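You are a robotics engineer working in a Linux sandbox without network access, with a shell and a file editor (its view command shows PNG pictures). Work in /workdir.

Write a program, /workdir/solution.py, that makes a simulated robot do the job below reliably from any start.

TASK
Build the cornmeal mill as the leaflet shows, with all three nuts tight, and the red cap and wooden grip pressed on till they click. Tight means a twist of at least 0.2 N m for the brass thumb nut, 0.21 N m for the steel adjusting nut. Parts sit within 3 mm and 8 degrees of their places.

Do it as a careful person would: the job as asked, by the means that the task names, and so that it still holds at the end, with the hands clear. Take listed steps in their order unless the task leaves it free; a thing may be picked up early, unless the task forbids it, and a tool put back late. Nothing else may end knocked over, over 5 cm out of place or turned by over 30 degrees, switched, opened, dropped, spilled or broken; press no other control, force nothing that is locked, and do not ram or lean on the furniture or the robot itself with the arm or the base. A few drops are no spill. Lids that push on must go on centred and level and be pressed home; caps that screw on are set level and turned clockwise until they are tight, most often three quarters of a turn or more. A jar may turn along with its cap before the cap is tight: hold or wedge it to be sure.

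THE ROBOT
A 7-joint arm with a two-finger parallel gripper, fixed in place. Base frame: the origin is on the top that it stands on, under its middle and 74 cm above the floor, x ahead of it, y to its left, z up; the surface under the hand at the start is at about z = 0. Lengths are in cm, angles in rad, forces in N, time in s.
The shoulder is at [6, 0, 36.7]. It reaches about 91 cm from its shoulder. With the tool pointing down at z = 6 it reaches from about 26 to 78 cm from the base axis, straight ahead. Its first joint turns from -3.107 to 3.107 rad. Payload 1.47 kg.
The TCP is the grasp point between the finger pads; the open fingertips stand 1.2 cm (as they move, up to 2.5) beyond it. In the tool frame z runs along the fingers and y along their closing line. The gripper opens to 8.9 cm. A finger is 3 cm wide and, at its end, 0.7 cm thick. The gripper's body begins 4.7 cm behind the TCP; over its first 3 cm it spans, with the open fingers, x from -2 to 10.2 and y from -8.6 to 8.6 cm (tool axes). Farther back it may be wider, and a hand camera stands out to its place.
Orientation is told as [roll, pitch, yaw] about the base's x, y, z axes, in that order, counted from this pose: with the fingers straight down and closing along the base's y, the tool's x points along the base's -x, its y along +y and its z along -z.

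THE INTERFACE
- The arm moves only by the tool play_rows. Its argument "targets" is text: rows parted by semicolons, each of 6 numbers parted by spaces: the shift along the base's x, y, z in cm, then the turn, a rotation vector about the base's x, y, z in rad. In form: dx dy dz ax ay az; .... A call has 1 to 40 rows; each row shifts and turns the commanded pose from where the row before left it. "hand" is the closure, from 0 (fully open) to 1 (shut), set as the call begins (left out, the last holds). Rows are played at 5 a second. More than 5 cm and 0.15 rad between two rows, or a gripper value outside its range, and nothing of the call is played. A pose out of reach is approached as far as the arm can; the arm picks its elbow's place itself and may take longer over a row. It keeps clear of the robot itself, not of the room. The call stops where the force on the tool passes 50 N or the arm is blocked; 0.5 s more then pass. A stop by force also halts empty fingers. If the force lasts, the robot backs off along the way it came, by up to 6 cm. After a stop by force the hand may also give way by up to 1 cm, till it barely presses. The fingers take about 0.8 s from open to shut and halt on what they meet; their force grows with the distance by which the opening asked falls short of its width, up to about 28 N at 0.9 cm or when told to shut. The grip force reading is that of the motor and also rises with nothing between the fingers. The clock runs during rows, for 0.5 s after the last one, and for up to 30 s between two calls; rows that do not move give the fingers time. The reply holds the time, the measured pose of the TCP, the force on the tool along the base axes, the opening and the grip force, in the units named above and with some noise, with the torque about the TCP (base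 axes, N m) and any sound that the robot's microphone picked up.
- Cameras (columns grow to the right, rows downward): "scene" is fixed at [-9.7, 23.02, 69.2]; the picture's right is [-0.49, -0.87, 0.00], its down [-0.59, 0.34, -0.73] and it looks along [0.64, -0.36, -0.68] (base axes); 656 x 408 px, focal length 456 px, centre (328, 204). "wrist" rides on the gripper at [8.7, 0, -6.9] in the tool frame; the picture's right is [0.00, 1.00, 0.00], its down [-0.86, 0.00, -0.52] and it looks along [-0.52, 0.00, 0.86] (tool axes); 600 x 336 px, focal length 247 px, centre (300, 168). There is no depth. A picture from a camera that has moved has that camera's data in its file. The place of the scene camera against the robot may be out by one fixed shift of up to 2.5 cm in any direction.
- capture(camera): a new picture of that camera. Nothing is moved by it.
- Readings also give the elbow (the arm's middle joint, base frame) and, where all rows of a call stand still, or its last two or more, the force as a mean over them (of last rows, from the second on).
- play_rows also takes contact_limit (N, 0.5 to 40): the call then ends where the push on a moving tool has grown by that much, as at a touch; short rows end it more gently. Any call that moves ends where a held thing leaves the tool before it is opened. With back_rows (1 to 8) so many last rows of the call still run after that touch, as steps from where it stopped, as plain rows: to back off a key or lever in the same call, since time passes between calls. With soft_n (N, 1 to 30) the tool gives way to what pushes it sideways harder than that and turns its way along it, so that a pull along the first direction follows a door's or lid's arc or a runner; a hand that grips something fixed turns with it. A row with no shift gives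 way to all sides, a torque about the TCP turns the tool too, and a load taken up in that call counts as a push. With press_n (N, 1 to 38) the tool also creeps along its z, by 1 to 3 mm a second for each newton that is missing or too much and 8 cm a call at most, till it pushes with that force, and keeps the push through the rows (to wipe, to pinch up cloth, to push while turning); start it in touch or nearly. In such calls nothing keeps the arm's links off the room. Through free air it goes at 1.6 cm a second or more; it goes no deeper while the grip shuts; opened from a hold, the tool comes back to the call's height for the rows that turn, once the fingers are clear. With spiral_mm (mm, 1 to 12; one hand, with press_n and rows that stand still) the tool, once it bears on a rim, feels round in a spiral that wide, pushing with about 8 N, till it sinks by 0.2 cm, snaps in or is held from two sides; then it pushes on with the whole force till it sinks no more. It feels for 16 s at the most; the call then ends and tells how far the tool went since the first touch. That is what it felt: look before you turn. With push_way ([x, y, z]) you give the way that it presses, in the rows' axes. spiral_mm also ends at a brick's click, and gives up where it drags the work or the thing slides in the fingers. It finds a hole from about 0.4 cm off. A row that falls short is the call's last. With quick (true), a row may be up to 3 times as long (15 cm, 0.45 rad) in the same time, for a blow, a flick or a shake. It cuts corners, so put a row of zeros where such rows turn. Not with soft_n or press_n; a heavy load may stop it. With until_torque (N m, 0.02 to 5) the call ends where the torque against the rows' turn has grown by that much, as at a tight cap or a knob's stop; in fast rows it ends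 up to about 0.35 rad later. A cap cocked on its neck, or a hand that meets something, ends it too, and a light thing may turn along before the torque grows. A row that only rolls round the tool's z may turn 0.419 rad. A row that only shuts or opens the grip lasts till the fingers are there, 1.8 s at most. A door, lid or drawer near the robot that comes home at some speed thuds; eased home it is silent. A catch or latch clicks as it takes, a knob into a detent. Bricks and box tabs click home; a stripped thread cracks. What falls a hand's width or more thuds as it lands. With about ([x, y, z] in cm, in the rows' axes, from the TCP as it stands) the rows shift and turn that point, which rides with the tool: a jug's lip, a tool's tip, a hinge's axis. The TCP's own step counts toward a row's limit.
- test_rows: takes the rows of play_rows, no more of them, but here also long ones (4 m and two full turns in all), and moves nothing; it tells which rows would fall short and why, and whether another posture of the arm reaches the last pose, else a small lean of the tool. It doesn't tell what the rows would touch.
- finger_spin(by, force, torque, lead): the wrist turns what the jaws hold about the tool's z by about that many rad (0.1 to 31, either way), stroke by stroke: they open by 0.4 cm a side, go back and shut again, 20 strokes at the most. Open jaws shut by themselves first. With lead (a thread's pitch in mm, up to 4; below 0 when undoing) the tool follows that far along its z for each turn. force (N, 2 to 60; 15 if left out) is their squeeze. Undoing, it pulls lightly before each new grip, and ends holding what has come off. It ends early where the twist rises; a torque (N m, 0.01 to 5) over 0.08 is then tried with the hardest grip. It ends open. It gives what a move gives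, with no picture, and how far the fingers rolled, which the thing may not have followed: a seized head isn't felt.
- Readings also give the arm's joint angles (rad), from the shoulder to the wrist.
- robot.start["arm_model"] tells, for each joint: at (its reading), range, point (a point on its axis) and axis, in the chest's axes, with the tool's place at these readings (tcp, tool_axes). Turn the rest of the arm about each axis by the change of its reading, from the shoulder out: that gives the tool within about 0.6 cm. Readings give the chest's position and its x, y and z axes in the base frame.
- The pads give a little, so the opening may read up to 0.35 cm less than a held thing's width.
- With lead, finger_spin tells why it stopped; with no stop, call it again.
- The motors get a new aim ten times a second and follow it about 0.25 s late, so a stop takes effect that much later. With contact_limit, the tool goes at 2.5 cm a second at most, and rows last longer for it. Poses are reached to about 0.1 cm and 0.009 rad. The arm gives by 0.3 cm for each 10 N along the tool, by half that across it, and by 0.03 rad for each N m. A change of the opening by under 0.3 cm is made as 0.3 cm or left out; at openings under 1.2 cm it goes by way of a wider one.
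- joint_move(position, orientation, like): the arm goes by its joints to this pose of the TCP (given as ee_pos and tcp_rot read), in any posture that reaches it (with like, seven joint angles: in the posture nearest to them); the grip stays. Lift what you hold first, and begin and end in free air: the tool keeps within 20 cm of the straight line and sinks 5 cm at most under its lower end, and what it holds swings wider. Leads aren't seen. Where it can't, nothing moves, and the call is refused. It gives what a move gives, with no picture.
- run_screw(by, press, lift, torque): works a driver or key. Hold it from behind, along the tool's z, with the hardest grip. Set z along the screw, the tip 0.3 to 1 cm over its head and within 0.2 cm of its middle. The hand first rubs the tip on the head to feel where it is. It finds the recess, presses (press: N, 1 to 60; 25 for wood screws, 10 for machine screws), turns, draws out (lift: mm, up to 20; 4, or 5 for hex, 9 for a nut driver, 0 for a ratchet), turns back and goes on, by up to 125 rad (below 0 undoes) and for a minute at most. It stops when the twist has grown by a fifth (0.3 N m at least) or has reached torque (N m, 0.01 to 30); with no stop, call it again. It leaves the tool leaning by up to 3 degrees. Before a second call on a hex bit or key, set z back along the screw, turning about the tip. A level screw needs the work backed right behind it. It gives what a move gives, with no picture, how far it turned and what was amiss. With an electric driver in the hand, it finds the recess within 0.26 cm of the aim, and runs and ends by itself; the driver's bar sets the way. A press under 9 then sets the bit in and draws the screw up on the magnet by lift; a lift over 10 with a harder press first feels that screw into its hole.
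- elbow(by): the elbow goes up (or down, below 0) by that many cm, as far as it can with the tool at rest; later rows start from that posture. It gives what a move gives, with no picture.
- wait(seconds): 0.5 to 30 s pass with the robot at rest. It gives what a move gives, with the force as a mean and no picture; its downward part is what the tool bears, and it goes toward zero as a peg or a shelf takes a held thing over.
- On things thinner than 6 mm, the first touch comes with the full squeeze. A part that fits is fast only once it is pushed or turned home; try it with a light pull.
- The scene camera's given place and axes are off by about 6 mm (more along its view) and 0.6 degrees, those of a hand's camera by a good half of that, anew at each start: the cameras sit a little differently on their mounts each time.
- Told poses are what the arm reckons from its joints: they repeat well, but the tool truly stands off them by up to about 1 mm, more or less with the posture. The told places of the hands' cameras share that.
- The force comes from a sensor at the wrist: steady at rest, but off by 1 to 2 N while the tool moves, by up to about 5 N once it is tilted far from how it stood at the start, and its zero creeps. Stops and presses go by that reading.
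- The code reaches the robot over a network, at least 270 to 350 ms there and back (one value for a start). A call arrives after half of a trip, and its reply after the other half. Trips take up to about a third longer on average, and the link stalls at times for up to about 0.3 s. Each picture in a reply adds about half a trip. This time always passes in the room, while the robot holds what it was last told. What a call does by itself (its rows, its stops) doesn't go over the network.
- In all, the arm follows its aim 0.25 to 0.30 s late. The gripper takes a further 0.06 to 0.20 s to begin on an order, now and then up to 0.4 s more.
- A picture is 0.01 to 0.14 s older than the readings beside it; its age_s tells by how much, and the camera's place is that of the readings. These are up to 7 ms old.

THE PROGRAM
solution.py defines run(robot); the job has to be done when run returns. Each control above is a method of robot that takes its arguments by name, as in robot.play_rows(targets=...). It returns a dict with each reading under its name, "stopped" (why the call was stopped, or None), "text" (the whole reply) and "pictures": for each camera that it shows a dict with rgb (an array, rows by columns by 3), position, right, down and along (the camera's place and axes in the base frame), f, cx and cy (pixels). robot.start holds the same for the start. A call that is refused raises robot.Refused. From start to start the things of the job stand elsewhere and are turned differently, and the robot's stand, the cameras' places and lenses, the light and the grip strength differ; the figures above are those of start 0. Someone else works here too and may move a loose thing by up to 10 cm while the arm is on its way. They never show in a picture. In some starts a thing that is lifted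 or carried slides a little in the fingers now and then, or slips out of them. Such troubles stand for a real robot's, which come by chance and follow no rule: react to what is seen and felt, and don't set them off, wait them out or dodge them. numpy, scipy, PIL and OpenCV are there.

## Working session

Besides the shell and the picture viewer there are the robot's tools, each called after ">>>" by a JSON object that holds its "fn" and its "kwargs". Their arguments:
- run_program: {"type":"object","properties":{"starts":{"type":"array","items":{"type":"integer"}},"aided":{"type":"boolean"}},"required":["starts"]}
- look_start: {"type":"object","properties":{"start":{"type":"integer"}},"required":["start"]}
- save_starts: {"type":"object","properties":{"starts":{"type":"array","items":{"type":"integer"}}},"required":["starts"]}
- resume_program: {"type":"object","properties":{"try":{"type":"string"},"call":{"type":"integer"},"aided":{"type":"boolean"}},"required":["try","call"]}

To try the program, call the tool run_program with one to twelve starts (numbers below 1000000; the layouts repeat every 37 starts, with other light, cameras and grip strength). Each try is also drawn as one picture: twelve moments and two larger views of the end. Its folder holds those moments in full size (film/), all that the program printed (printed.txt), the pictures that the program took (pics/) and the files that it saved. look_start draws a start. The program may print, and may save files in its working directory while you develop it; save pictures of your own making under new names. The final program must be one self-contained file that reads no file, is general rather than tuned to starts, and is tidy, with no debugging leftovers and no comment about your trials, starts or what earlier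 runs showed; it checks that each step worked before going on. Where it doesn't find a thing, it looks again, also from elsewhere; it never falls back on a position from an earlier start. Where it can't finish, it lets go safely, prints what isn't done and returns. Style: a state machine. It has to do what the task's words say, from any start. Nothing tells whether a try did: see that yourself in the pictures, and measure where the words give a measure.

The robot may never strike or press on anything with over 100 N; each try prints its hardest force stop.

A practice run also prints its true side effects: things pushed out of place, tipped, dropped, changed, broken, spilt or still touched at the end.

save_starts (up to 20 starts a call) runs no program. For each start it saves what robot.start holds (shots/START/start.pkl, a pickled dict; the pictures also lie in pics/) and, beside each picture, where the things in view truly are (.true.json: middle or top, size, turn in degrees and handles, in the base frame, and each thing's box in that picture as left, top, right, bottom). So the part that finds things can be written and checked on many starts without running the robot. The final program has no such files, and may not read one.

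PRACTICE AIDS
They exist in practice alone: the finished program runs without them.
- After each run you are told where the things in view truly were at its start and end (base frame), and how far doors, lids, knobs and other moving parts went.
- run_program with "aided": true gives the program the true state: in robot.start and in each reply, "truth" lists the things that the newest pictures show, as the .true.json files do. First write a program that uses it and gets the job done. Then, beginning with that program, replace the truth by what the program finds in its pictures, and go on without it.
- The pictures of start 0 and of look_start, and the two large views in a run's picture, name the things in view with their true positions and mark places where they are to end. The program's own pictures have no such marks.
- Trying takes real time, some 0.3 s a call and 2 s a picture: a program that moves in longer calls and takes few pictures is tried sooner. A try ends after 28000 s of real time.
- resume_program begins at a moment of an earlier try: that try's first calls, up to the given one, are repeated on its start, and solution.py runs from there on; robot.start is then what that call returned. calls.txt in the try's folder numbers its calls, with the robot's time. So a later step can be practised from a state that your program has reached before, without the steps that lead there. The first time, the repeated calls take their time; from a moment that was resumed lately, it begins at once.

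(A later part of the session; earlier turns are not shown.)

View /workdir/v.png

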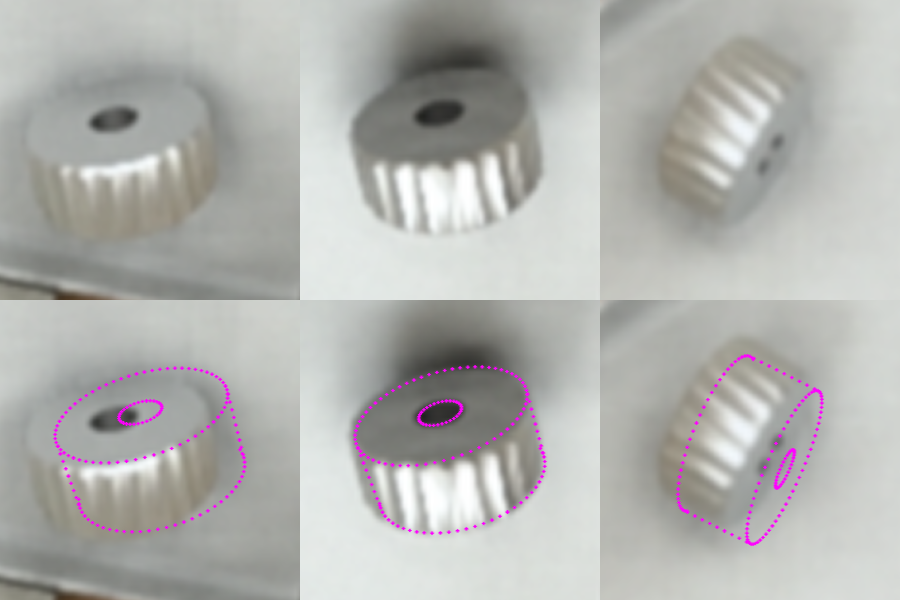

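```bash
cd /workdir && cat x3.py; cat dev_tail.py; cat src/g_plan.py
```

```text
def go(job,state,halt):
    DEV['halt']=halt+('finish',)
    try: job.run(state)
    except Done: return job.arm.robot.state!='finish'
def experiment(job):
    go(job,'survey',('choose',)); rng=np.random.default_rng(int(abs(job.base.position[1]*10))+DEV.get('seed',0)); spy=job.arm.robot
    for done in DEV['drops']:
        job.done=done; job.setbacks=job.states=0; job.misses=[]; job.planner.shunned=[]; job.origin=job.seat=job.held=None; kind=job.step.kind
        print('######## TEST',kind.name)
        if not go(job,'choose',('aim','slide')): print('######## NOT TAKEN'); continue
        thing=job.thing; h=rng.uniform(3.5,12); rest=[t for t in job.world.loose(kind) if t is not thing]; place=job.carried()[:3,3]
        job.arm.shift((h-place[2])*UP,3.0); job.arm.line(nudged(job.arm.aim,np.r_[0,0,0,rng.normal(0,.12,2),0]))
        job.arm.grip(min(8.9,job.plan.grasp.loose+.5)); job.arm.rest(2); job.arm.shift(3*UP); job.arm.grip(0)
        print('######## DROPPED',kind.name,round(h,1),place)
        for t in rest: t.fitted=True
        ok=go(job,'recover',('aim','slide'))
        for t in rest: t.fitted=False
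        print('######## RETAKEN' if ok else '######## FAILED',kind.name,job.setbacks,spy.hold_error(job) if ok else '')
        if not ok: break
        if ok: job.plan=Plan(job.plan.grasp,[job.origin],'choose'); job.park()
        job.arm.shift(6*UP)


def hook(job,state):
    job.arm.robot.job=job; job.arm.robot.state=state
    if state=='choose' or state in DEV.get('save',()):
        th=job.world.things
        pickle.dump(dict(state=state,things=[(t.kind.name,t.frame,t.fitted) for t in th],cor=job.arm.correction,kin=job.pilot.kinematics.__dict__,done=job.done,
            thing=th.index(job.thing) if job.thing in th else None,held=job.held,seat=job.seat,proud=job.proud,origin=job.origin,joints=job.arm.joints,plan=job.plan and (job.plan.grasp.__dict__,job.plan.poses,job.plan.then,job.plan.stroke),aim=job.arm.aim),open(f'st_{job.arm.robot.n}.pkl','wb'))
        print('saved',job.arm.robot.n,'cpu',round(time.process_time()))
    if state=='choose' and job.done>=DEV.get('until',99) or state in DEV.get('halt',()): raise Done()
    if state in('insert','release','screw','park') and job.held is not None: print('true hold',job.arm.robot.hold_error(job))
class Done(Exception): pass
def run(robot):
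    robot=Spy(robot); state='survey'
    if DEV.get('resume'):
        S=pickle.load(open(DEV['resume'],'rb')); robot.n=int(DEV['resume'].split('st_')[-1][:-4])
        global Kinematics
        K=Kinematics.__new__(Kinematics); K.__dict__=S['kin']; Kinematics=lambda s:K
        job=Job(robot); job.arm.rest()
        kinds={k.name:k for k in globals().values() if isinstance(k,Kind)}
        for n,F,f in S['things']:
            job.world.things.append(Thing(kinds[n],F)); job.world.things[-1].fitted=f
        job.arm.correction=S["cor"]; job.arm.aim=job.arm.tool if DEV.get("fresh") else S.get("aim",job.arm.aim); job.done=S['done']; state=S['state']; job.held=S['held']; job.seat=S["seat"]; job.proud=S.get("proud"); job.origin=S.get("origin")
        if S['thing'] is not None: job.thing=job.world.things[S['thing']]
        if S['plan']:
            g=Grasp.__new__(Grasp); g.__dict__=S['plan'][0]; job.plan=Plan(g,*S['plan'][1:])
    else: job=Job(robot)
    robot.job=job
    try:
        if 'experiment' in globals(): experiment(job)
        else: job.run(state)
    except Done: pass
    except Exception:
        print(traceback.format_exc(limit=-3)); DEV["save"]=("end",); hook(job,"end")
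    print('cpu',round(time.process_time()))
    pickle.dump(dict(pics=robot.pics,tags=robot.tags,truth=list(robot.truth.values()),now=robot.now,world=[(t.kind.name,t.frame) for t in job.world.things],cor=job.arm.correction,start={k:v for k,v in robot.start.items() if k!='pictures'}),open('survey.pkl','wb'))
# ---------------------------------------------------------------- how things are held

TURNS = 24
SHUNNED = 5.0


class Grasp:
    """The tool's pose in a thing's frame, with the lowest `spot` of the thing that is between the pads. The hand
    comes and goes along `way`; `loose` is the opening for that."""

    def __init__(self, frame, spot, width, cost, way=UP, slack=1.4):
        self.frame, self.spot, self.width, self.cost, self.way = frame, spot, width, cost, way
        self.loose = round(min(WIDEST, width + slack), 1)


def side_grasps(width, low, tilts, loss=0.4, at=(0, 0), turns=range(TURNS), most=PAD_HALF, slack=1.4, cost=0.0):
    """Rings of grasps on an upright wall, one ring for each tilt, the best first. The pads reach down to the
    height `low`; tilted, they hold nearer to their lowest corner, so as to lose at most `loss` of the wall."""
    rings = []
    for rank, tilt in enumerate(tilts):
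        inset = min(most, loss / max(abs(math.sin(tilt)), 1e-6))
        touch = np.array([(inset - PAD_HALF) * math.copysign(1, tilt), 0, fingertip(width)])
        spot = np.array([*at, low + inset * abs(math.sin(tilt))])
        axes = {turn: hand_axes(2 * PI * turn / TURNS, tilt) for turn in turns}
        rings.append({turn: Grasp(pose(spot - each @ touch, each), spot, width, cost + 0.25 * rank, UP, slack)
                      for turn, each in axes.items()})
    return rings


def rim_grasps():
    """Grasps on the hopper's sloping wall, with one finger inside it."""
    slope, rings = math.atan2(4.71 - 2.14, 4.2 - 0.88), []
    for side in (-1, 1):
        axes = hand_axes(0, 0, -side * slope)
        frame = pose(np.array([0, side * 4.35, 4.2]) + axes[:, 2] * (1.6 - fingertip(0.65)), axes)
        ring = {turn: upright(yaw=2 * PI * turn / TURNS) @ frame for turn in range(TURNS)}
        rings.append({turn: Grasp(tool, apply(tool, (0, 0, fingertip(0.65) - 0.2)), 0.65, 0.0, -tool[:3, 2], 1.8)
                      for turn, tool in ring.items()})
    return rings


def lying_grasps(kind, frame, leans):
    """Grasps across a thing that lies on its side, the best first. Each of the `leans` is the hand's yaw against the
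    thing's top end, and its tilt."""
    width, height, depth = WAISTS[kind]
    spot, heading, rings = height * UP, math.atan2(frame[1, 2], frame[0, 2]), []
    for rank, (yaw, tilt) in enumerate(leans):
        axes = hand_axes(heading + yaw, tilt)
        touch = (-math.copysign(PAD_HALF, tilt) * (abs(tilt) > 0.1), 0, fingertip(width))
        tool = inv(frame) @ pose(apply(frame, spot) - depth * UP - axes @ touch, axes)
        drop = max(0.0, 0.15 - apply(tool, pads(width).skin)[:, 2].min()) if leans is RIGHTING_LEANS else 0.0
        if drop < 0.7:
            rings.append({0: Grasp(tool, spot, width, 0.2 * rank + drop, -tool[:3, 2])})
    return rings


def throat_grasps():
    """Grasps across the throat of the hopper as it lies, from over its foot."""
    tools = [pose((0.45 - fingertip(4.2), 0, -0.8), rot((0, PI / 2, 0)) @ rot((0, 0, turn))) for turn in (0, PI)]
    return [{0: Grasp(tool, 0.3 * UP, 4.2, 0.0, -tool[:3, 2])} for tool in tools]


def upturned_grasps(kind, tilts):
    """Rings of grasps on a thing that stands on its head."""
    flip, rings = pose(kind.height * UP, rot((0, PI, 0))), []
    for ring in side_grasps(WAISTS[kind][0], 0.15, tilts, 0.45, turns=(0,)):
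        grasp = ring[0]
        tools = {turn: upright(yaw=2 * PI * turn / TURNS) @ flip @ grasp.frame for turn in range(TURNS)}
        rings.append({turn: Grasp(tool, apply(flip, grasp.spot), grasp.width, grasp.cost, -tool[:3, 2])
                      for turn, tool in tools.items()})
    return rings


# for each thing that can fall over: its width, the height where it is then taken, and how far under its axis
WAISTS = {DOWEL: (1.0, 2.2, 0.38), BEARING: (2.12, 0.85, 0.88), THUMB_NUT: (2.42, 1.35, 0.6), SPACER: (2.9, 0.85, 1.1),
          STEEL_NUT: (3.04, 1.3, 1.1), GRIP: (2.94, 3.7, 0.6), CAP: (1.74, 1.05, 0.6)}
RIGHTING_LEANS = ((0, 0.9), (0, 1.0), (0, 1.1), (0, 0.8), (PI, -0.6))
RELAYING_LEANS = [(yaw, tilt) for tilt in (0.0, 0.3, -0.3, 0.6) for yaw in (0, PI)]
ANY_TILT = (0.0, 0.25, -0.25, 0.5, -0.45, 0.7, -0.6)
STEEP, STEEPEST = (0.6, 0.55, 0.65, 0.5, 0.7), (0.9, 1.0, 0.8, -0.6)
GRASPS = {
    BOX: side_grasps(1.6, 0.75, ANY_TILT[:4], 1.5, (0, -6.05), (6, 18)),
    DOWEL: side_grasps(1.0, 1.15, (-0.4, -0.45), 1.0, most=2.2, slack=0.9),
    LOWER: side_grasps(5.74, 0.3, STEEP, slack=1.0),
    BEARING: side_grasps(2.12, 0.13, STEEP, 0.22),
    UPPER: side_grasps(2.28, 5.3, (0.0, 0.5, 0.6), 1.0),
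    HOUSING: side_grasps(5.18, 4.3, STEEP),
    THUMB_NUT: side_grasps(2.42, 0.45, ANY_TILT[:1]),
    HOPPER: rim_grasps(),
    CRANK: (side_grasps(3.1, 0.15, (0.01, 0.25, 0.5, 0.7), 0.3, turns=(2, 22), most=0.95)
            + side_grasps(3.1, 0.15, (-0.01, -0.25, -0.45, -0.6), 0.3, turns=(10, 14), most=0.95)
            + side_grasps(1.54, 0.15, ANY_TILT, 0.3, (3.5, 0), (0, 12), cost=0.5)),
    SPACER: side_grasps(2.9, 0.13, ANY_TILT, 0.22),
    STEEL_NUT: side_grasps(3.04, 0.3, ANY_TILT[:1]),
    GRIP: side_grasps(2.94, 2.4, ANY_TILT, 1.0),
    CAP: side_grasps(1.74, 0.35, ANY_TILT),
}
SHIFTING_GRASPS = {
    BOX: side_grasps(6.5, 1.0, ANY_TILT, 0.8, turns=(6, 18)),
    LOWER: side_grasps(5.74, 0.3, ANY_TILT),
    BEARING: side_grasps(2.12, 0.13, ANY_TILT, 0.22),
    UPPER: side_grasps(2.28, 5.3, ANY_TILT, 1.0),
    HOUSING: side_grasps(5.18, 4.3, ANY_TILT + (0.85,)),
    THUMB_NUT: side_grasps(2.42, 0.3, ANY_TILT),
    CRANK: side_grasps(0.79, 1.5, ANY_TILT, 0.6, (CRANK_PIN_X, 0)),
    STEEL_NUT: side_grasps(3.04, 0.2, ANY_TILT),
}
PIN_GRASPS = side_grasps(0.79, 1.5, ANY_TILT, 0.6, (CRANK_PIN_X, 0), (0, 1, 11, 12, 13, 23))
PRESSING_LEANS = ((0.0, 0.0), (0.12, 0.9), (0.12, 1.2), (0.18, 1.2), (0.25, 1.2), (-0.35, -1.2))
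DRAGGING_LEANS = [(tilt, -math.copysign(PAD_HALF, tilt)) for tilt in (0.25, -0.25, 0.5, -0.45, 0.7, -0.6, 0.9)]


class Step:
    """One part of the leaflet: its seat on the base, and the heights of its foot at which it meets a guide on its
    way down. It may be let go `short` above its seat, and `finish` names the state that makes it fast. Where it
    sits on a part that has play, `rider` is that part with the seat on it. What keys its turn is `key` off its axis."""

    def __init__(self, kind, seat, gates, finish="check", short=0.0, rider=None, key=None):
        self.kind, self.seat, self.gates = kind, seat, gates
        self.finish, self.short, self.rider, self.key = finish, short, rider, key

    def may_bind(self, height):
        """Whether the part's foot at that height is on its way along the spindle, with nothing to stop it there."""
        lowest = self.gates[1] if self.key else self.seat[2, 3] + self.short + 0.15
        return (self.finish == "check" and lowest < height < SPINDLE_TOP
                and all(abs(height - gate) > 0.3 for gate in self.gates))


LOWER_TOP = DECK + 1.77
UPPER_FOOT = 8.1
UPPER_TOP, SHOULDER, HOUSING_TOP = UPPER_FOOT + 8.62, UPPER_FOOT + 7.45, DECK + 5.78
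DOWEL_FOOT = 4.75
LEAD, THREAD_RUN, HEX_PLAY = 0.1 / (2 * PI), 0.7, 0.06
STEPS = (
    [Step(BOX, upright(0, SLOT_MOUTH + 4.2, APRON), (), "push")]
    + [Step(DOWEL, upright(x, 0, DOWEL_FOOT), (DECK,), "press", 0.8) for x in (-DOWEL_X, DOWEL_X)]
    + [Step(LOWER, upright(0, 0, DECK), (SPINDLE_TOP, DOWEL_FOOT + 3), short=0.4, key=DOWEL_X),
       Step(BEARING, upright(0, 0, LOWER_TOP), (SPINDLE_TOP,)),
       Step(UPPER, upright(0, 0, UPPER_FOOT, HEX_PLAY), (SPINDLE_TOP, LOWER_TOP + 0.88)),
       Step(HOUSING, upright(0, 0, DECK), (SPINDLE_TOP, UPPER_FOOT + 1.6, STUD_TOP), key=STUD_X)]
    + [Step(THUMB_NUT, upright(x, 0, DECK + 0.69), (STUD_TOP,), "screw") for x in (-STUD_X, STUD_X)]
    + [Step(HOPPER, upright(0, 0, 11.0), (SPINDLE_TOP, HOUSING_TOP), rider=(HOUSING, upright())),
       Step(CRANK, upright(0, 0, SHOULDER), (SPINDLE_TOP, UPPER_TOP), rider=(UPPER, upright()), key=0.9),
       Step(SPACER, upright(0, 0, UPPER_TOP + 0.08), (SPINDLE_TOP,)),
       Step(STEEL_NUT, upright(0, 0, UPPER_TOP + 0.98), (SPINDLE_TOP,), "screw"),
       Step(GRIP, upright(CRANK_PIN_X, 0, SHOULDER + 1.2), (SHOULDER + 3.5,), "press",
            rider=(CRANK, upright(CRANK_PIN_X))),
       Step(CAP, upright(0, 0, 19.5), (SPINDLE_TOP,), "press")])


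def box_poses(depth):
    """The box's poses on the base as it goes in nose first, clear of a tray's rim, and is set level."""
    mouth = pose((0, SLOT_MOUTH, APRON + 0.36), rot((-0.06, 0, 0)))
    return [mouth @ upright(0, -5.3), mouth @ upright(0, 0.4), upright(0, SLOT_MOUTH - 4.15 + depth, APRON + 0.08)]


class Plan:
    """A grasp, and the poses through which the held thing goes to where it is let go. If that is not its seat,
    `then` names the state that follows. A nut can be turned clockwise by `stroke` from there."""

    def __init__(self, grasp, poses, then=None, stroke=0.0):
        self.grasp, self.poses, self.then, self.stroke = grasp, poses, then, stroke


class Planner:
    """Chooses grasps that the arm reaches, clear of everything, both where a thing is and where it goes."""

    def __init__(self, pilot):
        self.pilot, self.world, self.kinematics = pilot, pilot.world, pilot.kinematics
        self.shunned = []

    def strain(self, tool, openings, obstacles, rise=6.0, way=UP):
        """How awkward a pose of the tool is, and the rise from it along `way`; infinite if it can't be taken. Poses
        much like one that has failed count as very awkward."""
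        joints = self.kinematics.solve(tool, wrist=HANDY_WRIST)
        if joints is None or self.kinematics.solve(shifted(tool, rise * way), joints) is None:
            return math.inf
        room = min(1.0, self.pilot.arm_room(joints, obstacles) - 0.5)
        for opening in openings:
            if room > 0.2:
                room = self.pilot.room([(hand(opening), tool), (pads(opening), shifted(tool, way))], obstacles, room)
        if room > 0.2:
            walls = [(shape, frame) for shape, frame in obstacles if frame[2, 3] < 3 and shape is not BASE.shape]
            room = self.pilot.room([(pads(max(openings)), tool)], walls, room, table=False)
        if room > 0.2:
            risen = [(part(max(openings)), shifted(tool, up * way)) for part in (pads, hand) for up in (2, 4, 6)]
            room = self.pilot.room(risen, [(STAND, np.eye(4))], room, table=False)
        if room <= 0.2:
            return math.inf
        failures = sum(norm(change_to(tool, other) * (0.1, 0.1, 0.1, 1, 1, 1)) < 0.45 for other in self.shunned)
        return (1.5 * (1 - room) + 0.4 * max(0, abs(joints[6]) - 1.8) + max(0, 0.8 - joints[3]) + SHUNNED * failures
                + max(0, joints[3] - 2.8) + max(0, abs(joints[4]) - 1.0) + max(0, 0.3 - joints[5]))

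    def pick_strain(self, kind, frame, grasp, but):
        own = [] if kind is HOPPER else [(kind.shape, frame)]
        return self.strain(frame @ grasp.frame, (grasp.loose,), self.pilot.obstacles(but) + own)

    def put_strain(self, kind, poses, grasp, but):
        obstacles, total = self.pilot.obstacles(but), 0.0
        if is_lying(poses[-1]) and abs((poses[-1] @ grasp.frame)[2, 1]) > 0.14:
            return math.inf
        for frame in poses[::-1]:
            openings = (round(grasp.width, 1), grasp.loose) if frame is poses[-1] else (round(grasp.width, 1),)
            total = max(total, self.strain(frame @ grasp.frame, openings, obstacles, 3.0))
            if total == math.inf:
                break
        return total

    def best(self, kind, frame, rings, poses, period, but, but_at_goal=None):
        """The cheapest grasp that takes a thing from `frame` through the poses, which may be turned by any multiple
        of `period`. Returns the cost and the plan."""
        def wrist(tool):
            return abs(wrap(bearing(tool[:3, 3]) - math.atan2(-tool[0, 1], tool[1, 1]) - PI))

        def turned(change):
            return [each @ upright(yaw=2 * PI * change / TURNS) for each in poses]

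        stride, options, known = max(1, round(period * TURNS / (2 * PI))), [], {}
        for number, ring in enumerate(rings):
            for turn, grasp in ring.items():
                for change in range(0, TURNS, stride):
                    twists = wrist(frame @ grasp.frame), wrist(turned(change)[-1] @ grasp.frame)
                    options.append((grasp.cost + 0.05 * sum(twists), number, turn, change))
        least, plan = math.inf, None
        for cost, number, turn, change in sorted(options):
            if cost >= least - 0.1:
                break
            grasp, start, goal = rings[number][turn], ("pick", number, turn), ("put", number, (turn + change) % TURNS)
            if start not in known:
                known[start] = self.pick_strain(kind, frame, grasp, but)
            if cost + known[start] < least and goal not in known:
                known[goal] = self.put_strain(kind, turned(change), grasp, but_at_goal or but)
            if cost + known[start] + known.get(goal, math.inf) < least:
                least, plan = cost + known[start] + known[goal], Plan(grasp, turned(change))
        return least, plan

    def to_seat(self, thing, frame, step):
        """The plan that takes a thing from `frame` to the step's seat, or None."""
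        base = self.world.first(BASE).frame
        if is_lying(frame):
            return None
        if step.kind is BOX:
            routes = [[base @ each for each in box_poses(depth)] for depth in (6.5, 5.6, 4.7)]
            routes = [poses for poses in routes if self.box_fits(thing, poses)]
        else:
            heights = step.gates[0] + 0.5 - step.seat[2, 3], step.short
            routes = [[shifted(base @ step.seat, height * UP) for height in heights]]
        if step.finish == "screw":
            return self.to_thread(thing, frame, routes[0])
        plans = (self.best(step.kind, frame, GRASPS[step.kind], poses, step.kind.period, (thing,))[1]
                 for poses in routes)
        return next(filter(None, plans), None)

    def to_thread(self, nut, frame, poses):
        """The plan that sets a nut on its thread where the hand has the longest clockwise stroke before it."""
        ring, obstacles = GRASPS[nut.kind][0], self.pilot.obstacles((nut,))
        free = [all(self.strain(each @ grasp.frame, (grasp.loose,), obstacles, 3.0) < SHUNNED for each in poses)
                for grasp in ring.values()]
        lengths = [next((n for n in range(13) if not free[(turn - n) % TURNS]), 13) for turn in ring]
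        strains = [self.pick_strain(nut.kind, frame, grasp, (nut,)) for grasp in ring.values()]
        start, turn = int(np.argmax(lengths)), int(np.argmin(strains))
        if lengths[start] < 3 or strains[turn] == math.inf:
            return None
        turned = upright(yaw=2 * PI * (start - turn) / TURNS)
        return Plan(ring[turn], [each @ turned for each in poses], stroke=2 * PI * (lengths[start] - 1) / TURNS)

    def presser(self, thing, tops, leans):
        """The handiest pose of the shut fingers on the first of the points `tops` that they can also take on the
        others, or None. Each of the `leans` is a tilt and the place on the fingertips that bears."""
        obstacles, heading = self.pilot.obstacles((thing,)), yaw_of(self.world.first(BASE).frame)
        least, chosen = math.inf, None
        for tilt, offset in leans:
            for turn in range(TURNS):
                if 2 * abs(tilt) < least:
                    axes = hand_axes(heading + 2 * PI * turn / TURNS, tilt)
                    tools = [pose(top - axes @ (offset, 0, fingertip(0)), axes) for top in tops]
                    cost = 2 * abs(tilt) + max(self.strain(tool, (0.0,), obstacles, 3.0, -axes[:, 2]) for tool in tools)
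                    if cost < least:
                        least, chosen = cost, tools[0]
        return chosen

    def box_fits(self, box, poses):
        others = self.pilot.obstacles((box, self.world.first(BASE)))
        return all(self.pilot.room([(BOX.shape, frame)], others, table=False) > 0.05 for frame in poses)

    def free_spots(self, thing):
        """Poses on the trays, some way apart, where a thing has room; the roomiest and handiest first."""
        others, kind, spots, chosen = self.pilot.obstacles((thing,)), thing.kind, [], []
        for tray_ in self.world.all(*TRAYS):
            turns = np.arange(0, kind.period, PI / 4) + yaw_of(tray_.frame)
            for x, y in itertools.product(range(-10, 11, 2), range(-12, 13, 2)):
                for yaw in turns if kind.period > 1.1 else [yaw_of(thing.frame)]:
                    middle = apply(tray_.frame, (x, y, TRAY_FLOOR))
                    frame = upright(*middle, yaw) @ upright(*-kind.shape.middle[:2])
                    room = self.pilot.room([(kind.shape, frame)], others, 4.0, table=False)
                    if room > 0.7:
                        spots.append((abs(norm(middle - ARM_AXIS) - 48) / 10 - room / 2, len(spots), frame))
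        for _, _, frame in sorted(spots):
            if len(chosen) < 60 and all(norm(change_to(frame, other) * (1, 1, 1, 9, 9, 9)) > 3.5 for other in chosen):
                chosen.append(frame)
        return chosen

    def takeable(self, thing, frame):
        """The rings of those grasps by which a thing can be taken from `frame` to be stood or laid elsewhere."""
        kind = thing.kind
        rings = SHIFTING_GRASPS.get(kind, []) + GRASPS[kind]
        if is_lying(frame) and kind in WAISTS:
            rings = upturned_grasps(kind, STEEPEST) if is_upturned(frame) else lying_grasps(kind, frame, RIGHTING_LEANS)
        rings = [{turn: grasp for turn, grasp in ring.items()
                  if self.pick_strain(kind, frame, grasp, (thing,)) < math.inf} for ring in rings]
        return [ring for ring in rings if ring]

    def parking(self, thing, suits):
        """The plan that stands a thing in a pose on a tray that `suits`, or None."""
        rings = [] if is_upturned(thing.frame) else self.takeable(thing, thing.frame)
        for spot in self.free_spots(thing) if rings else []:
            plan = self.best(thing.kind, thing.frame, rings, [spot], thing.kind.period, (thing,))[1]
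            if plan and suits(plan.poses[-1]):
                return Plan(plan.grasp, plan.poses, "choose")
        return None

    def clearing(self, thing, step):
        """Another part that is in the thing's way to its seat, and the plan that stands it elsewhere; or two Nones."""
        world, everything = self.world, self.world.things
        places = thing.position, apply(world.first(BASE).frame, (0, SLOT_MOUTH - 9, 0))
        others = sorted((other for other in world.loose(*PARTS) if other is not thing),
                        key=lambda other: min(norm(other.position - place) for place in places))

        def possible(gone, *come):
            world.things = [other for other in everything if other not in gone] + list(come)
            plan = self.to_seat(thing, thing.frame, step)
            world.things = everything
            return plan

        for count, other in enumerate(others, 1):
            if possible(others[:count]):
                return other, self.parking(other, lambda spot: possible(others[:count], Thing(other.kind, spot)))
        return None, None

    def relaying(self, thing):
        """The plan that lays a fallen thing on its side where it can be stood up from, or None. One that stands on
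        its head may first have to go to a handier place as it is."""
        kind, others = thing.kind, self.pilot.obstacles((thing,))
        if not is_lying(thing.frame):
            return None
        rings = throat_grasps() if kind is HOPPER else lying_grasps(kind, thing.frame, RELAYING_LEANS)
        ways = [(rings, 2 * PI, FALLEN[kind][0])]
        if is_upturned(thing.frame):
            ways = [(self.takeable(thing, thing.frame), 0.0, FALLEN[kind][0]),
                    (upturned_grasps(kind, ANY_TILT), 0.0, FALLEN[kind][-1])]
        headings = (PI / 2, -PI / 2, 0.0) if kind is HOPPER else (PI,)
        for (rings, period, look), spot, heading in itertools.product(ways, self.free_spots(thing), headings):
            frame = upright(*spot[:3, 3], bearing(spot[:3, 3]) + heading) @ look.rest
            free = rings and self.pilot.room([(kind.shape, frame)], others, table=False) > 0.7
            if free and self.takeable(thing, frame):
                plan = self.best(kind, thing.frame, rings, [frame], period, (thing,))[1]
                if plan:
                    return Plan(plan.grasp, plan.poses, "choose")
        return None

    def dragging(self, thing):
        """A pose of the shut fingers on a low thing, and the way by which they can drag it into the open; or None."""
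        others, shape, ways = self.pilot.obstacles((thing,)), thing.kind.shape, []
        top, fallen = apply(thing.frame, (0, 0, thing.kind.probes[0, 2])), is_lying(thing.frame)
        if fallen:
            top = np.r_[apply(thing.frame, shape.middle)[:2], apply(thing.frame, shape.skin)[:, 2].max()]
        if top[2] - self.world.floor(top[None])[0] > (3.2 if fallen else 2.0):
            return None
        for distance, turn in itertools.product((3.0, 6.0), range(0, TURNS, 2)):
            way = rot((0, 0, 2 * PI * turn / TURNS))[:, 0] * distance
            rooms = [self.pilot.room([(shape, shifted(thing.frame, share * way))], others, table=False)
                     for share in np.linspace(0, 1, 7)]
            if min(rooms) > min(0.3, rooms[0] - 0.05) and rooms[-1] > 0.7:
                ways.append((0.1 * distance - rooms[-1], len(ways), way))
        for _, _, way in sorted(ways):
            touch = top + (0.0 if fallen else 0.5) * way / norm(way)
            tool = self.presser(thing, (touch, touch + way), DRAGGING_LEANS)
            if tool is not None and (fallen or self.takeable(thing, shifted(thing.frame, way))):
                return tool, way
        return None
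```

```bash
cd /workdir && cat src/i_job.py
```

```text
# ---------------------------------------------------------------- the job

PATIENCE, MOST_STATES = 8, 100
TIGHT, STILL_TIGHT, WELL_TIGHT = 0.23, 0.25, 0.29


class Job:
    """A state machine: each state is a method that does its part and names the next state."""

    def __init__(self, robot):
        self.arm, self.world = Arm(robot), World()
        self.pilot = Pilot(self.arm, self.arm.kinematics, self.world)
        self.planner, self.scout = Planner(self.pilot), Scout(self.pilot)
        self.done, self.states, self.setbacks, self.tries, self.clicks, self.misses = 0, 0, 0, 0, 0, []
        self.thing = self.plan = self.views = self.origin = self.held = self.seat = self.proud = None

    def run(self, state="survey"):
        while state != "stop":
            try:
                print('==', state, self.step.kind.name if self.done < len(STEPS) else '')  #D
                hook(self, state)  #D
                state = getattr(self, state)()
            except Setback as setback:
                print(f"{state}: {setback}")
                self.setbacks += 1
                state = setback.retry if self.base else "survey"
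            self.states += 1
            if state != "stop" and (self.setbacks > PATIENCE or self.states > MOST_STATES):
                state = "finish"

    # what the states share

    @property
    def step(self):
        return STEPS[self.done]

    @property
    def name(self):
        return (self.thing or self.step).kind.name

    @property
    def base(self):
        return self.world.first(BASE)

    @property
    def load(self):
        return self.thing.kind.shape, self.held

    def carried(self):
        """The held thing's pose."""
        return self.arm.tool @ self.held

    def holding(self):
        width = self.plan.grasp.width
        return abs(self.arm.opening - width + 0.1) < min(0.45, 0.3 + width / 10)

    def expect_held(self):
        if not self.holding():
            raise Setback(f"the {self.name} has left the fingers")

    def carry(self, frame):
        """Carries the held part to a pose, and sees there how it sits in the fingers."""
        self.pilot.travel(frame @ inv(self.held), self.load, (self.thing,))
        self.expect_held()
        return self.watch()

    def watch(self):
        view = self.arm.look()
        self.held, agreed = track_hold(self.thing.kind, self.plan.grasp, self.held, view)
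        self.thing.frame = view.tool @ self.held
        if agreed < 0.25 and self.thing.kind is not DOWEL and not self.plan.then and self.setbacks < 4:
            raise Setback(f"the {self.name} sits askew in the fingers")
        return view

    def lower(self, seat, bottom, gates):
        """Lowers the held part along the upright line through `seat`, to the height `bottom` or to a stop. It goes
        slowly through each gate. Tells whether it met a stop."""
        for gate in [gate for gate in gates if bottom < gate < self.carried()[2, 3] + 0.05] + [bottom + 0.3]:
            if self.carried()[2, 3] > gate + 0.45 and self.guide(seat, gate + 0.3, 0.45, 5):
                return True
            if self.guide(seat, max(bottom, gate - 0.5), 0.08, 3.5):
                return True
        return False

    def guide(self, seat, height, step, limit):
        """Takes the held part to a height on the upright line through `seat`. Where it binds on the spindle, it is
        twisted to and fro as it goes on. Tells whether it met a stop."""
        arm = self.arm

        def tool_at(level, turn=0.0):
            return nudged(seat, (0, 0, level - seat[2, 3], 0, 0, turn)) @ inv(self.held)

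        while arm.line(tool_at(height), step, contact_limit=limit):
            level = self.carried()[2, 3]
            if self.seat is None or not self.holding() or not self.step.may_bind(level):
                return True
            way = np.clip(height - level, -0.5, 0.5)
            twists = (0.25, 0.25), (0.75, -0.25), (1.0, 0.0)
            if any(arm.line(tool_at(level + share * way, turn), contact_limit=8) for share, turn in twists):
                arm.line(tool_at(self.carried()[2, 3]))
            print('wriggled', level, self.carried()[2, 3])  #D
            if (self.carried()[2, 3] - level) * np.sign(way) < 0.15:
                return True
        return False

    def let_go(self):
        """Opens the fingers without first easing the push, and draws them off the part."""
        arm, thing, grasp = self.arm, self.thing, self.plan.grasp
        frame, tool = self.carried(), arm.tool
        thing.frame = upright(*frame[:3, 3], yaw_of(frame))
        arm.grip(grasp.loose)
        self.held = None
        arm.line(shifted(tool, frame[:3, :3] @ grasp.way * 2.5), 0.7)

    def sight(self, frame, aside):
        """Carries the part to over `frame`, or up to `aside` beside it so as to leave the seat in view. Returns the
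        view from there and the base's pose as it appears in it."""
        tool = frame @ inv(self.held)
        back = np.cross(tool[:3, 1], UP)
        back *= np.sign(back @ (tool[:3, 3] - apply(tool, CAMERA_MOUNT[:3, 3]))) / norm(back)
        obstacles, spot = self.pilot.obstacles((self.thing,)), frame
        for distance in np.arange(aside, 0, -1.0)[::-1]:
            joints = self.pilot.kinematics.solve(shifted(tool, distance * back))
            if joints is None or self.pilot.room_at(joints, round(self.arm.opening, 1), self.load, obstacles) < 0.8:
                break
            spot = shifted(frame, distance * back)
        view = self.carry(spot)
        seen, agreed, _ = locate(BASE, self.base.frame, [view], self.world.screens(self.base), 0.1, 0.005, 0.05, 0.002)
        print('base', round(agreed, 2), seen[:3, 3] - self.base.position, rotvec(seen[:3, :3] @ self.base.frame[:3, :3].T))  #D
        if agreed < 0.35:
            raise Setback("the mill base is not where it was")
        return view, seen

    # finding and taking a part

    def survey(self):
        self.scout.survey()
        self.setbacks = 0
        return "choose"

    def choose(self):
        """Plans how to take the next part to its seat, or else to a handier place, or to clear its way. Of two like
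        parts, one that has been lost is found first, and one that has fallen on the base is taken first."""
        step, planner, self.thing = self.step, self.planner, None
        loose = self.world.loose(step.kind)
        lost = len(loose) < sum(later.kind is step.kind for later in STEPS[self.done:])
        if not loose or lost and self.origin is not None and self.setbacks < 3:
            return "seek"
        loose = [thing for thing in loose if thing.position[2] > SLOT_TOP] or loose
        plannings = (lambda thing: (thing, planner.to_seat(thing, thing.frame, step)),
                     lambda thing: (thing, planner.parking(thing, lambda spot: planner.to_seat(thing, spot, step))),
                     lambda thing: (thing, planner.relaying(thing)),
                     lambda thing: planner.clearing(thing, step))
        for planning, thing in itertools.product(plannings, loose):
            for frame in thing.alike():
                thing.frame = frame
                taken, plan = planning(thing)
                if plan:
                    self.thing, self.plan, self.origin = taken, plan, taken.frame
                    return "approach"
        self.thing, self.origin = loose[0], loose[0].frame
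        return "drag"

    def drag(self):
        """Drags a part that can't be taken into the open, with the shut fingers on its top."""
        arm, thing = self.arm, self.thing
        tool, way = self.planner.dragging(thing) or (None, None)
        if tool is None:
            self.give_up_part(thing.frame)
            raise Setback(f"the {self.name} can't be reached", "seek")
        arm.grip(0)
        self.pilot.travel(shifted(tool, -7 * tool[:3, 2]))
        if self.scout.confirm(thing, [arm.look()]):
            arm.line(shifted(tool, -0.6 * tool[:3, 2]), 0.45, contact_limit=4)
            if arm.line(shifted(tool, -0.4 * UP), 0.08, contact_limit=3):
                arm.shift(way, 0.2, press_n=4, push_way=[0, 0, -1])
                thing.frame = shifted(thing.frame, way)
            arm.shift(0.4 * UP)
            arm.shift(-7 * tool[:3, 2])
            self.scout.confirm(thing, [arm.look()])
        raise Setback(f"the {self.name} was out of reach", "choose")

    def seek(self):
        if not self.scout.seek(self.step.kind, None if self.origin is None else self.origin[:3, 3]):
            self.setbacks += 2
            raise Setback(f"the {self.name} is not in sight", "choose")
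        return "choose"

    def just_over(self):
        """The tool's pose on its way to the grasp at which the pads are just clear of the part."""
        thing, grasp = self.thing, self.plan.grasp
        overlap = thing.kind.height - apply(grasp.frame, pads(grasp.loose).skin)[:, 2].min()
        return thing.frame @ shifted(grasp.frame, np.clip(overlap + 0.5, 2, 4) * grasp.way)

    def approach(self):
        """Comes down over the part in two stages, and sees at each that it is still there."""
        arm, thing, grasp = self.arm, self.thing, self.plan.grasp
        arm.grip(grasp.loose)
        try:
            self.pilot.travel(thing.frame @ shifted(grasp.frame, 6 * grasp.way))
        except Setback:
            self.shun(thing.frame)
            raise
        self.views = [arm.look()]
        if not self.scout.confirm(thing, self.views):
            raise Setback(f"the {self.name} is not where it was", "choose")
        self.scout.refresh(self.views[0], thing.position)
        if arm.line(self.just_over(), 1.0, contact_limit=5):
            self.shun(thing.frame)
            raise Setback(f"the fingers met something over the {self.name}")
        self.views.append(arm.look())
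        if not self.scout.confirm(thing, self.views):
            arm.shift(5 * UP)
            raise Setback(f"the {self.name} is not where it was", "choose")
        return "grasp"

    def grasp(self):
        """Takes the part, sees how it sits in the fingers, and lifts it."""
        arm, thing, grasp = self.arm, self.thing, self.plan.grasp
        if arm.line(self.just_over()) or arm.line(thing.frame @ grasp.frame, 0.3, contact_limit=5):
            self.shun(thing.frame)
            raise Setback(f"the fingers met something on their way to the {self.name}")
        arm.grip(0)
        held, agreed = measure_hold(thing, grasp, self.views[-1], arm.look(), self.world.screens(thing))
        print('held', round(agreed, 2), (inv(grasp.frame) - held)[:3, 3], rotvec(held[:3, :3] @ grasp.frame[:3, :3]))  #D
        least = 0.05 if thing.kind is DOWEL or is_lying(thing.frame) else 0.2
        if not self.holding() or agreed < least and len(self.misses) < 2:
            if arm.opening < 0.1 and any(norm(thing.position - place) < 0.5 for place in self.misses):
                self.world.mirages.append((thing.kind, thing.position))
                self.world.forget(thing)
            self.misses.append(thing.position)
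            self.shun(thing.frame)
            arm.grip(grasp.loose)
            raise Setback(f"the fingers have missed the {self.name}")
        self.held, self.origin, self.seat, self.tries = held, arm.tool @ held, None, 0
        arm.shift(3 * UP, 0.5)
        self.expect_held()
        return "park" if self.plan.then else "slide" if thing.kind is BOX else "aim"

    def park(self):
        """Sets the part down at a handier place. One that has been turned over may not stay so, and is seen anew."""
        spot = self.plan.poses[-1]
        self.carry(shifted(spot, 3 * UP))
        self.lower(spot, spot[2, 3] - 0.3, ())
        self.expect_held()
        self.let_go()
        self.thing.frame = spot
        if self.thing.kind in TUMBLERS and is_lying(self.origin):
            self.give_up_part(spot)
        return self.plan.then

    def relocate(self):
        self.scout.relocate()
        return "choose"

    # putting it in its place

    def aim(self):
        """Finds the seat exactly, and brings the part over it."""
        step, (over, last) = self.step, self.plan.poses
        view, seen = self.sight(shifted(over, UP), min(step.kind.shape.high[1], 3.5) + 1.5)
        gate = step.gates[0] if step.kind is LOWER else step.gates[-1]
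        point, yaw = apply(seen, (*step.seat[:2, 3], gate)), yaw_of(last) + yaw_of(seen) - yaw_of(self.base.frame)
        if step.rider:
            rider = self.world.first(step.rider[0])
            guess = seen @ inv(self.base.frame) @ rider.frame
            frame, agreed, _ = locate(rider.kind, guess, [view], self.world.screens(rider), 0.1, 0.1)
            print('rider', round(agreed, 2), frame[:3, 3] - guess[:3, 3], round(wrap(yaw_of(frame) - yaw_of(guess)), 3))  #D
            frame = frame if agreed > 0.25 else guess
            point = apply(frame @ step.rider[1], (0, 0, gate - rider.position[2]))
            if step.kind is CRANK:
                yaw += wrap(yaw_of(frame) - yaw, UPPER.period)
        self.seat = upright(*point[:2], point[2] - gate + step.seat[2, 3], yaw)
        if self.arm.line(shifted(self.seat, (over[2, 3] - step.seat[2, 3] + 1.0) * UP) @ inv(self.held), 1.0):
            raise Setback(f"the {self.name} does not get over its seat")
        return "insert"

    def is_on(self):
        """Whether the held part is through its last gate, and far enough down to be let go."""
        step = self.step
        depth = step.gates[-1] - step.seat[2, 3]
        allowed = depth - 0.25 if step.finish != "check" else step.short + np.clip(depth - step.short - 0.35, 0.3, 0.7)
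        print('lowered', self.carried()[:3, 3] - self.seat[:3, 3], self.arm.force)  #D
        return self.carried()[2, 3] < self.seat[2, 3] + allowed

    def insert(self):
        """Lowers the part on to its seat. Where it lands on a rim, it feels round for the way in."""
        step, seat, arm = self.step, self.seat, self.arm
        gates = [gate + seat[2, 3] - step.seat[2, 3] for gate in step.gates]
        goal, idle, self.clicks = shifted(seat, step.short * UP), arm.force, arm.clicks
        turns = [turn / step.key for turn in (0.1, -0.2, 0.3, -0.4)] if step.key else []
        for attempt in range(7):
            touched = self.lower(seat, goal[2, 3] - (0.0 if step.short else 0.3), gates)
            self.expect_held()
            if touched and step.kind is DOWEL:
                arm.press(arm.aim, 14, (goal @ inv(self.held))[2, 3] + 0.2, idle)
            if not self.is_on():
                self.watch()
            height = self.carried()[2, 3]
            if not self.is_on():
                arm.play([np.zeros(6)] * 2, press_n=6, spiral_mm=5 if attempt else 3, push_way=[0, 0, -1])
                self.expect_held()
            now = self.carried()
            if norm((now - self.seat)[:2, 3]) > 0.75:
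                raise Setback(f"the {self.name} has slid off its seat")
            if self.is_on():
                self.proud = THREAD_RUN
                return {THUMB_NUT: "screw", STEEL_NUT: "screw", CRANK: "align", GRIP: "trim"}.get(step.kind, "release")
            arm.shift(0.5 * UP, 0.2)
            if now[2, 3] < height - 0.15:
                seat = upright(*now[:2, 3], seat[2, 3], yaw_of(now))
            elif turns and height < gates[-1] + 0.4:
                seat = seat @ upright(yaw=turns.pop(0))
            elif attempt:
                break
            arm.line(shifted(seat, (self.carried()[2, 3] - seat[2, 3]) * UP) @ inv(self.held), 0.3)
        raise Setback(f"the {self.name} does not go on")

    def align(self):
        """Turns the crank to its place clockwise. That takes up its play, in which the nut would drag it along."""
        arm, place = self.arm, self.carried()[:3, 3] + 0.05 * UP
        for turn in (HEX_PLAY + 0.02, 0.012):
            arm.line(upright(*place, yaw_of(self.base.frame) + turn) @ inv(self.held), turn=0.02)
        return "release"

    def trim(self):
        """Brings the crank into line by the grip, which may have pushed it aside as it went on."""
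        base = self.base.frame
        aside = (inv(base) @ self.carried())[1, 3]
        print('trim', round(aside, 2))  #D
        if abs(aside) > 0.08:
            self.arm.shift(-np.clip(1.2 * aside, -0.6, 0.6) * base[:3, 1], 0.06, contact_limit=10)
        self.seat = upright(*self.carried()[:2, 3], self.seat[2, 3], yaw_of(self.seat))
        return "release"

    def release(self):
        self.let_go()
        return self.step.finish

    def slide(self):
        """Puts the scoop box into the slot as far as the hand can take it."""
        arm = self.arm
        self.sight(shifted(self.plan.poses[0], 9.0 * UP), 0.0)
        first, *others = [frame @ inv(self.held) for frame in self.plan.poses]
        stopped = arm.line(shifted(first, 2 * UP), 1.0, contact_limit=5) or arm.line(first, 0.4, contact_limit=5)
        inside = not stopped
        for tool in others:
            stopped = stopped or arm.line(tool, 0.3, contact_limit=5)
        self.expect_held()
        if stopped and norm(arm.tool[:3, 3] - others[-1][:3, 3]) > 0.5:
            if inside:
                arm.line(first, 0.5, contact_limit=10)
            raise Setback("the scoop box does not go into the slot")
        self.seat = self.base.frame @ self.step.seat
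        return "release"

    def push(self):
        """Pushes the scoop box home with shut fingers."""
        arm, base = self.arm, self.base.frame
        start, end = (inv(base) @ self.thing.frame)[1, 3] - KNOB_END - 0.7, self.step.seat[1, 3] - KNOB_END
        others, options = self.pilot.obstacles((self.thing,)), []
        for turn in range(4):
            axes = hand_axes(turn * PI / 2)
            half, cost = (PAD_HALF, 0.0) if turn % 2 else (FINGER_BACK, 1.0)
            tools = [base @ pose((0, y - half, 2.0 + fingertip(0)), axes) for y in (start, end)]
            options.append((cost + sum(self.planner.strain(tool, (0.0,), others, 3.0) for tool in tools), turn, tools))
        cost, _, (first, last) = min(options)
        if cost == math.inf:
            raise Setback("there is no room to push the scoop box", "finish")
        arm.grip(0)
        self.pilot.travel(shifted(first, 2.5 * UP))
        stopped = arm.line(first, 0.5, contact_limit=5)
        way = base[:3, 1]
        if not stopped and not arm.line(shifted(last, -0.5 * way), 0.3, contact_limit=8 + 3 * self.setbacks):
            arm.line(last, 0.06, contact_limit=8 + 3 * self.setbacks)
        short = (last - arm.tool)[:3, 3] @ way
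        print('pushed', short)  #D
        arm.shift(3 * UP if stopped else 0.3 * UP - 0.8 * way, 0.4)
        self.thing.frame = shifted(self.seat, -(short + 1.0 if stopped else short) * way)
        if (stopped or short > 0.25) and self.setbacks < 3:
            raise Setback("the scoop box is not home")
        return "check"

    # making it fast

    def regrip(self):
        """Takes the nut anew at the start of a stroke. Returns the twist that is read with open fingers."""
        arm, grasp = self.arm, self.plan.grasp
        start = upright(*self.seat[:3, 3] + self.proud * UP, yaw_of(self.plan.poses[-1])) @ grasp.frame
        arm.grip(grasp.loose)
        if self.held is None:
            self.pilot.travel(shifted(start, 2.5 * UP))
            arm.line(start, 0.3, contact_limit=5)
        arm.turn((yaw_of(start) - yaw_of(arm.aim) + 1.0) % (2 * PI) - 1.0)
        arm.line(start)
        idle, self.held = arm.twist, inv(grasp.frame)
        arm.grip(0)
        if not self.holding():
            arm.grip(grasp.loose)
            self.give_up_part(self.seat)
            raise Setback(f"the {self.name} is not on its thread")
        return idle

    def screw(self):
        """Runs the nut down, stroke by stroke, till it turns stiffly."""
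        stroke = self.plan.stroke
        while self.proud > -0.35:
            self.regrip()
            if self.arm.turn(-stroke, 0.4 if self.proud > 0.25 else 0.12, LEAD * stroke, until_torque=0.14):
                return "tighten"
            self.proud -= LEAD * stroke
        self.proud = THREAD_RUN
        raise Setback(f"the {self.name} does not take the thread")

    def tighten(self, enough=WELL_TIGHT):
        """Turns the nut in small steps till two readings of the twist are well over what counts as tight."""
        arm, twists = self.arm, [0.0]
        for _ in range(3):
            idle = self.regrip()
            for _ in range(int(min(1.3, self.plan.stroke) / 0.04)):
                arm.turn(-0.04)
                twists = sorted(twists + [arm.twist - idle])
                if twists[-2] > enough:
                    break
            print('twists', np.round(twists[-5:], 2), self.proud)  #D
            if not 0.12 < twists[-2] <= enough:
                break
        if twists[-2] <= 0.12:
            self.proud -= LEAD
            return "screw"
        self.let_go()
        if twists[-2] < TIGHT:
            raise Setback(f"the {self.name} is not tight", "tighten")
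        return "line_up" if self.step.kind is STEEL_NUT else "advance"

    def line_up(self):
        """Sees that the nut has left the crank in line with the base. If it has not, the crank is turned by its pin,
        and the nut is tried again."""
        arm, crank, heading = self.arm, self.world.first(CRANK), yaw_of(self.base.frame)
        error = wrap(heading - yaw_of(crank.frame)) if self.scout.find_turn(crank) else 0.0
        wanted = upright(*crank.position, heading + 0.02 + np.clip(0.3 * error * (1 + self.setbacks), -0.02, 0.08))
        plan = self.planner.best(CRANK, crank.frame, PIN_GRASPS, [wanted], CRANK.period, (crank,))[1]
        if abs(error) < 0.03 or plan is None or self.setbacks > 4:
            return "advance"
        arm.grip(plan.grasp.loose)
        self.pilot.travel(shifted(crank.frame @ plan.grasp.frame, 4 * UP))
        if not arm.line(crank.frame @ plan.grasp.frame, 0.3, contact_limit=5):
            arm.grip(0)
            arm.line(wanted @ plan.grasp.frame, 0.15, contact_limit=15)
            arm.grip(plan.grasp.loose)
            crank.frame = wanted
        arm.shift(4 * UP)
        raise Setback("the crank was not in line", "try_nut")

    def try_nut(self):
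        return self.tighten(STILL_TIGHT)

    def press(self):
        """Presses the part home with shut fingers: a dowel to the bottom of its hole, the others till they click."""
        arm, thing, kind = self.arm, self.thing, self.step.kind
        tool = self.planner.presser(thing, [self.seat[:3, 3] + kind.height * UP], PRESSING_LEANS)
        if tool is None:
            raise Setback(f"there is no room to press the {self.name}", "finish")
        proud = max(0.0, thing.position[2] - self.seat[2, 3])
        self.pilot.travel(shifted(tool, (proud + 2.0) * UP))
        arm.grip(0)
        idle = arm.force
        touched = (arm.line(shifted(tool, (proud + 0.4) * UP), 0.4, contact_limit=4)
                   or arm.line(shifted(tool, -0.5 * UP), 0.06, contact_limit=4))
        if touched and (kind is DOWEL or arm.clicks == self.clicks):
            arm.press(tool, min(46, 42 + 2 * self.setbacks), tool[2, 3] - 0.5, idle)
        proud = arm.tool[2, 3] - tool[2, 3]
        print('pressed', arm.clicks - self.clicks, arm.tool[:3, 3] - tool[:3, 3], arm.force)  #D
        arm.line(shifted(tool, proud * UP), 0.3)
        arm.shift(2 * UP)
        if not touched:
            self.give_up_part(self.seat)
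            raise Setback(f"the {self.name} is not on its seat")
        if proud > 0.3 or kind is not DOWEL and arm.clicks == self.clicks and self.setbacks < 3:
            raise Setback(f"the {self.name} is not home")
        return "advance"

    def check(self):
        """Sees that the part sits where it belongs; in doubt, from other sides too. Where the pictures show it neither
        there nor near by, it is put on anew, and then what was felt as it went on stands."""
        thing, kind, place = self.thing, self.thing.kind, self.seat[:3, 3]
        self.arm.shift(np.clip(SPINDLE_TOP + 5.5 - self.arm.tool[2, 3], 0, 6) * UP)
        views, twists, screens = [self.arm.look()], [0.0, 1.3, -1.3], self.world.screens(thing)
        turns = np.arange(0, PI, 0.15) if kind is HOUSING else [0.0]
        guesses = [upright(*place, yaw_of(thing.frame) + turn) for turn in turns]
        while True:
            fits = (locate(kind, guess, views, screens, 0.3, 0.1, 0.2, 0.05) for guess in guesses)
            frame, agreed, _ = max(fits, key=lambda found: found[1])
            off, inward = frame[:3, 3] - place, self.base.frame[:3, 1]
            if kind is BOX:
                off = min(0.0, off @ inward) * inward
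            turned = kind is HOUSING and abs(wrap(yaw_of(frame) - yaw_of(self.seat), PI)) > 0.1
            print('check', round(agreed, 2), off, round(wrap(yaw_of(frame) - yaw_of(guesses[0])), 3), round(lean_of(frame), 3))  #D
            thing.frame = upright(*place, yaw_of(frame))
            if agreed > 0.3 and norm(off[:2]) < 0.27 and abs(off[2]) < 0.5 and not turned:
                return "advance"
            if not twists:
                break
            views += self.scout.view_of(place + kind.height / 2 * UP, 22, twists.pop(0), (0.0, 0.3, 0.6))
        if kind is BOX and agreed > 0.3:
            thing.frame = shifted(self.seat, off)
            raise Setback("the scoop box is not home")
        if self.world.search([kind], views, place, 25, fallen=True):
            self.give_up_part(self.seat)
            raise Setback(f"the {self.name} is not on its seat")
        if kind is not BOX and (self.setbacks < 3 or turned and agreed > 0.3):
            raise Setback(f"the {self.name} does not sit right", "retake")
        return "advance"

    def retake(self):
        """Takes a part that has gone on wrong as it was held before."""
        arm, grasp = self.arm, self.plan.grasp
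        self.pilot.travel(self.seat @ shifted(grasp.frame, 3 * grasp.way))
        arm.line(self.seat @ grasp.frame, 0.3, contact_limit=5)
        arm.grip(0)
        self.held = inv(arm.tool) @ self.thing.frame
        if not self.holding():
            arm.grip(grasp.loose)
            self.give_up_part(self.seat)
        return "recover"

    def advance(self):
        thing = self.thing
        thing.frame, thing.fitted = upright(*self.seat[:3, 3], yaw_of(thing.frame)), True
        self.done, self.states, self.setbacks, self.misses, self.planner.shunned = self.done + 1, 0, 0, [], []
        self.origin = self.seat = None
        return "choose" if self.done < len(STEPS) else "finish"

    # when something has gone wrong

    def shun(self, *frames):
        """Has the planner keep from the present grasp on the part in these poses."""
        self.planner.shunned += [frame @ self.plan.grasp.frame for frame in frames]

    def give_up_part(self, frame):
        """Forgets the part at hand, so that it will be looked for round about a pose."""
        self.world.forget(self.thing)
        self.origin, self.held, self.seat = upright(*frame[:2, 3]), None, None

    def recover(self):
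        """Gets the hand clear. A part that is still in the fingers is tried again and then put back; one that has
        fallen is looked for; one that is on its guide is made fast."""
        arm, step = self.arm, self.step
        if self.held is not None:
            frame = self.carried()
            guided = (self.seat is not None and norm((frame - self.seat)[:2, 3]) < 0.6
                      and frame[2, 3] < (step.gates + (0,))[0] - 0.2)
            top = step.gates[0] + 1.5 if guided else frame[2, 3] + 2.0
            if self.holding() and not (self.guide(frame, top, 0.45, 8) and guided) and self.holding():
                self.seat, self.tries = None, self.tries + 1
                if self.tries % 2:
                    return "park" if self.plan.then else "slide" if step.kind is BOX else "aim"
                self.shun(self.origin, self.plan.poses[-1])
                self.plan = Plan(self.plan.grasp, [self.origin], "relocate")
                return "park"
            if guided:
                self.let_go()
                self.thing.frame, self.proud = shifted(self.seat, step.short * UP), THREAD_RUN
            else:
                self.give_up_part(frame)
        arm.shift(np.clip(14 - arm.tool[2, 3], 3, 8) * UP, 1.0, contact_limit=8)
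        return "choose" if self.seat is None else step.finish

    def finish(self):
        """Sets down what is held, takes the hand clear, and tells what is not done."""
        arm = self.arm
        if self.held is not None and self.holding():
            if self.seat is None:
                with contextlib.suppress(Setback):
                    self.carry(shifted(self.origin, 3 * UP))
                arm.shift(-self.carried()[2, 3] * UP, 0.5, contact_limit=4)
            self.let_go()
        arm.shift(max(0.0, 33 - arm.tool[2, 3]) * UP, 1.0, contact_limit=8)
        missing = ", ".join(step.kind.name for step in STEPS[self.done:])
        print(f"Not done: {missing}." if missing else "The mill is built.")
        return "stop"


def run(robot):
    Job(robot).run()
```

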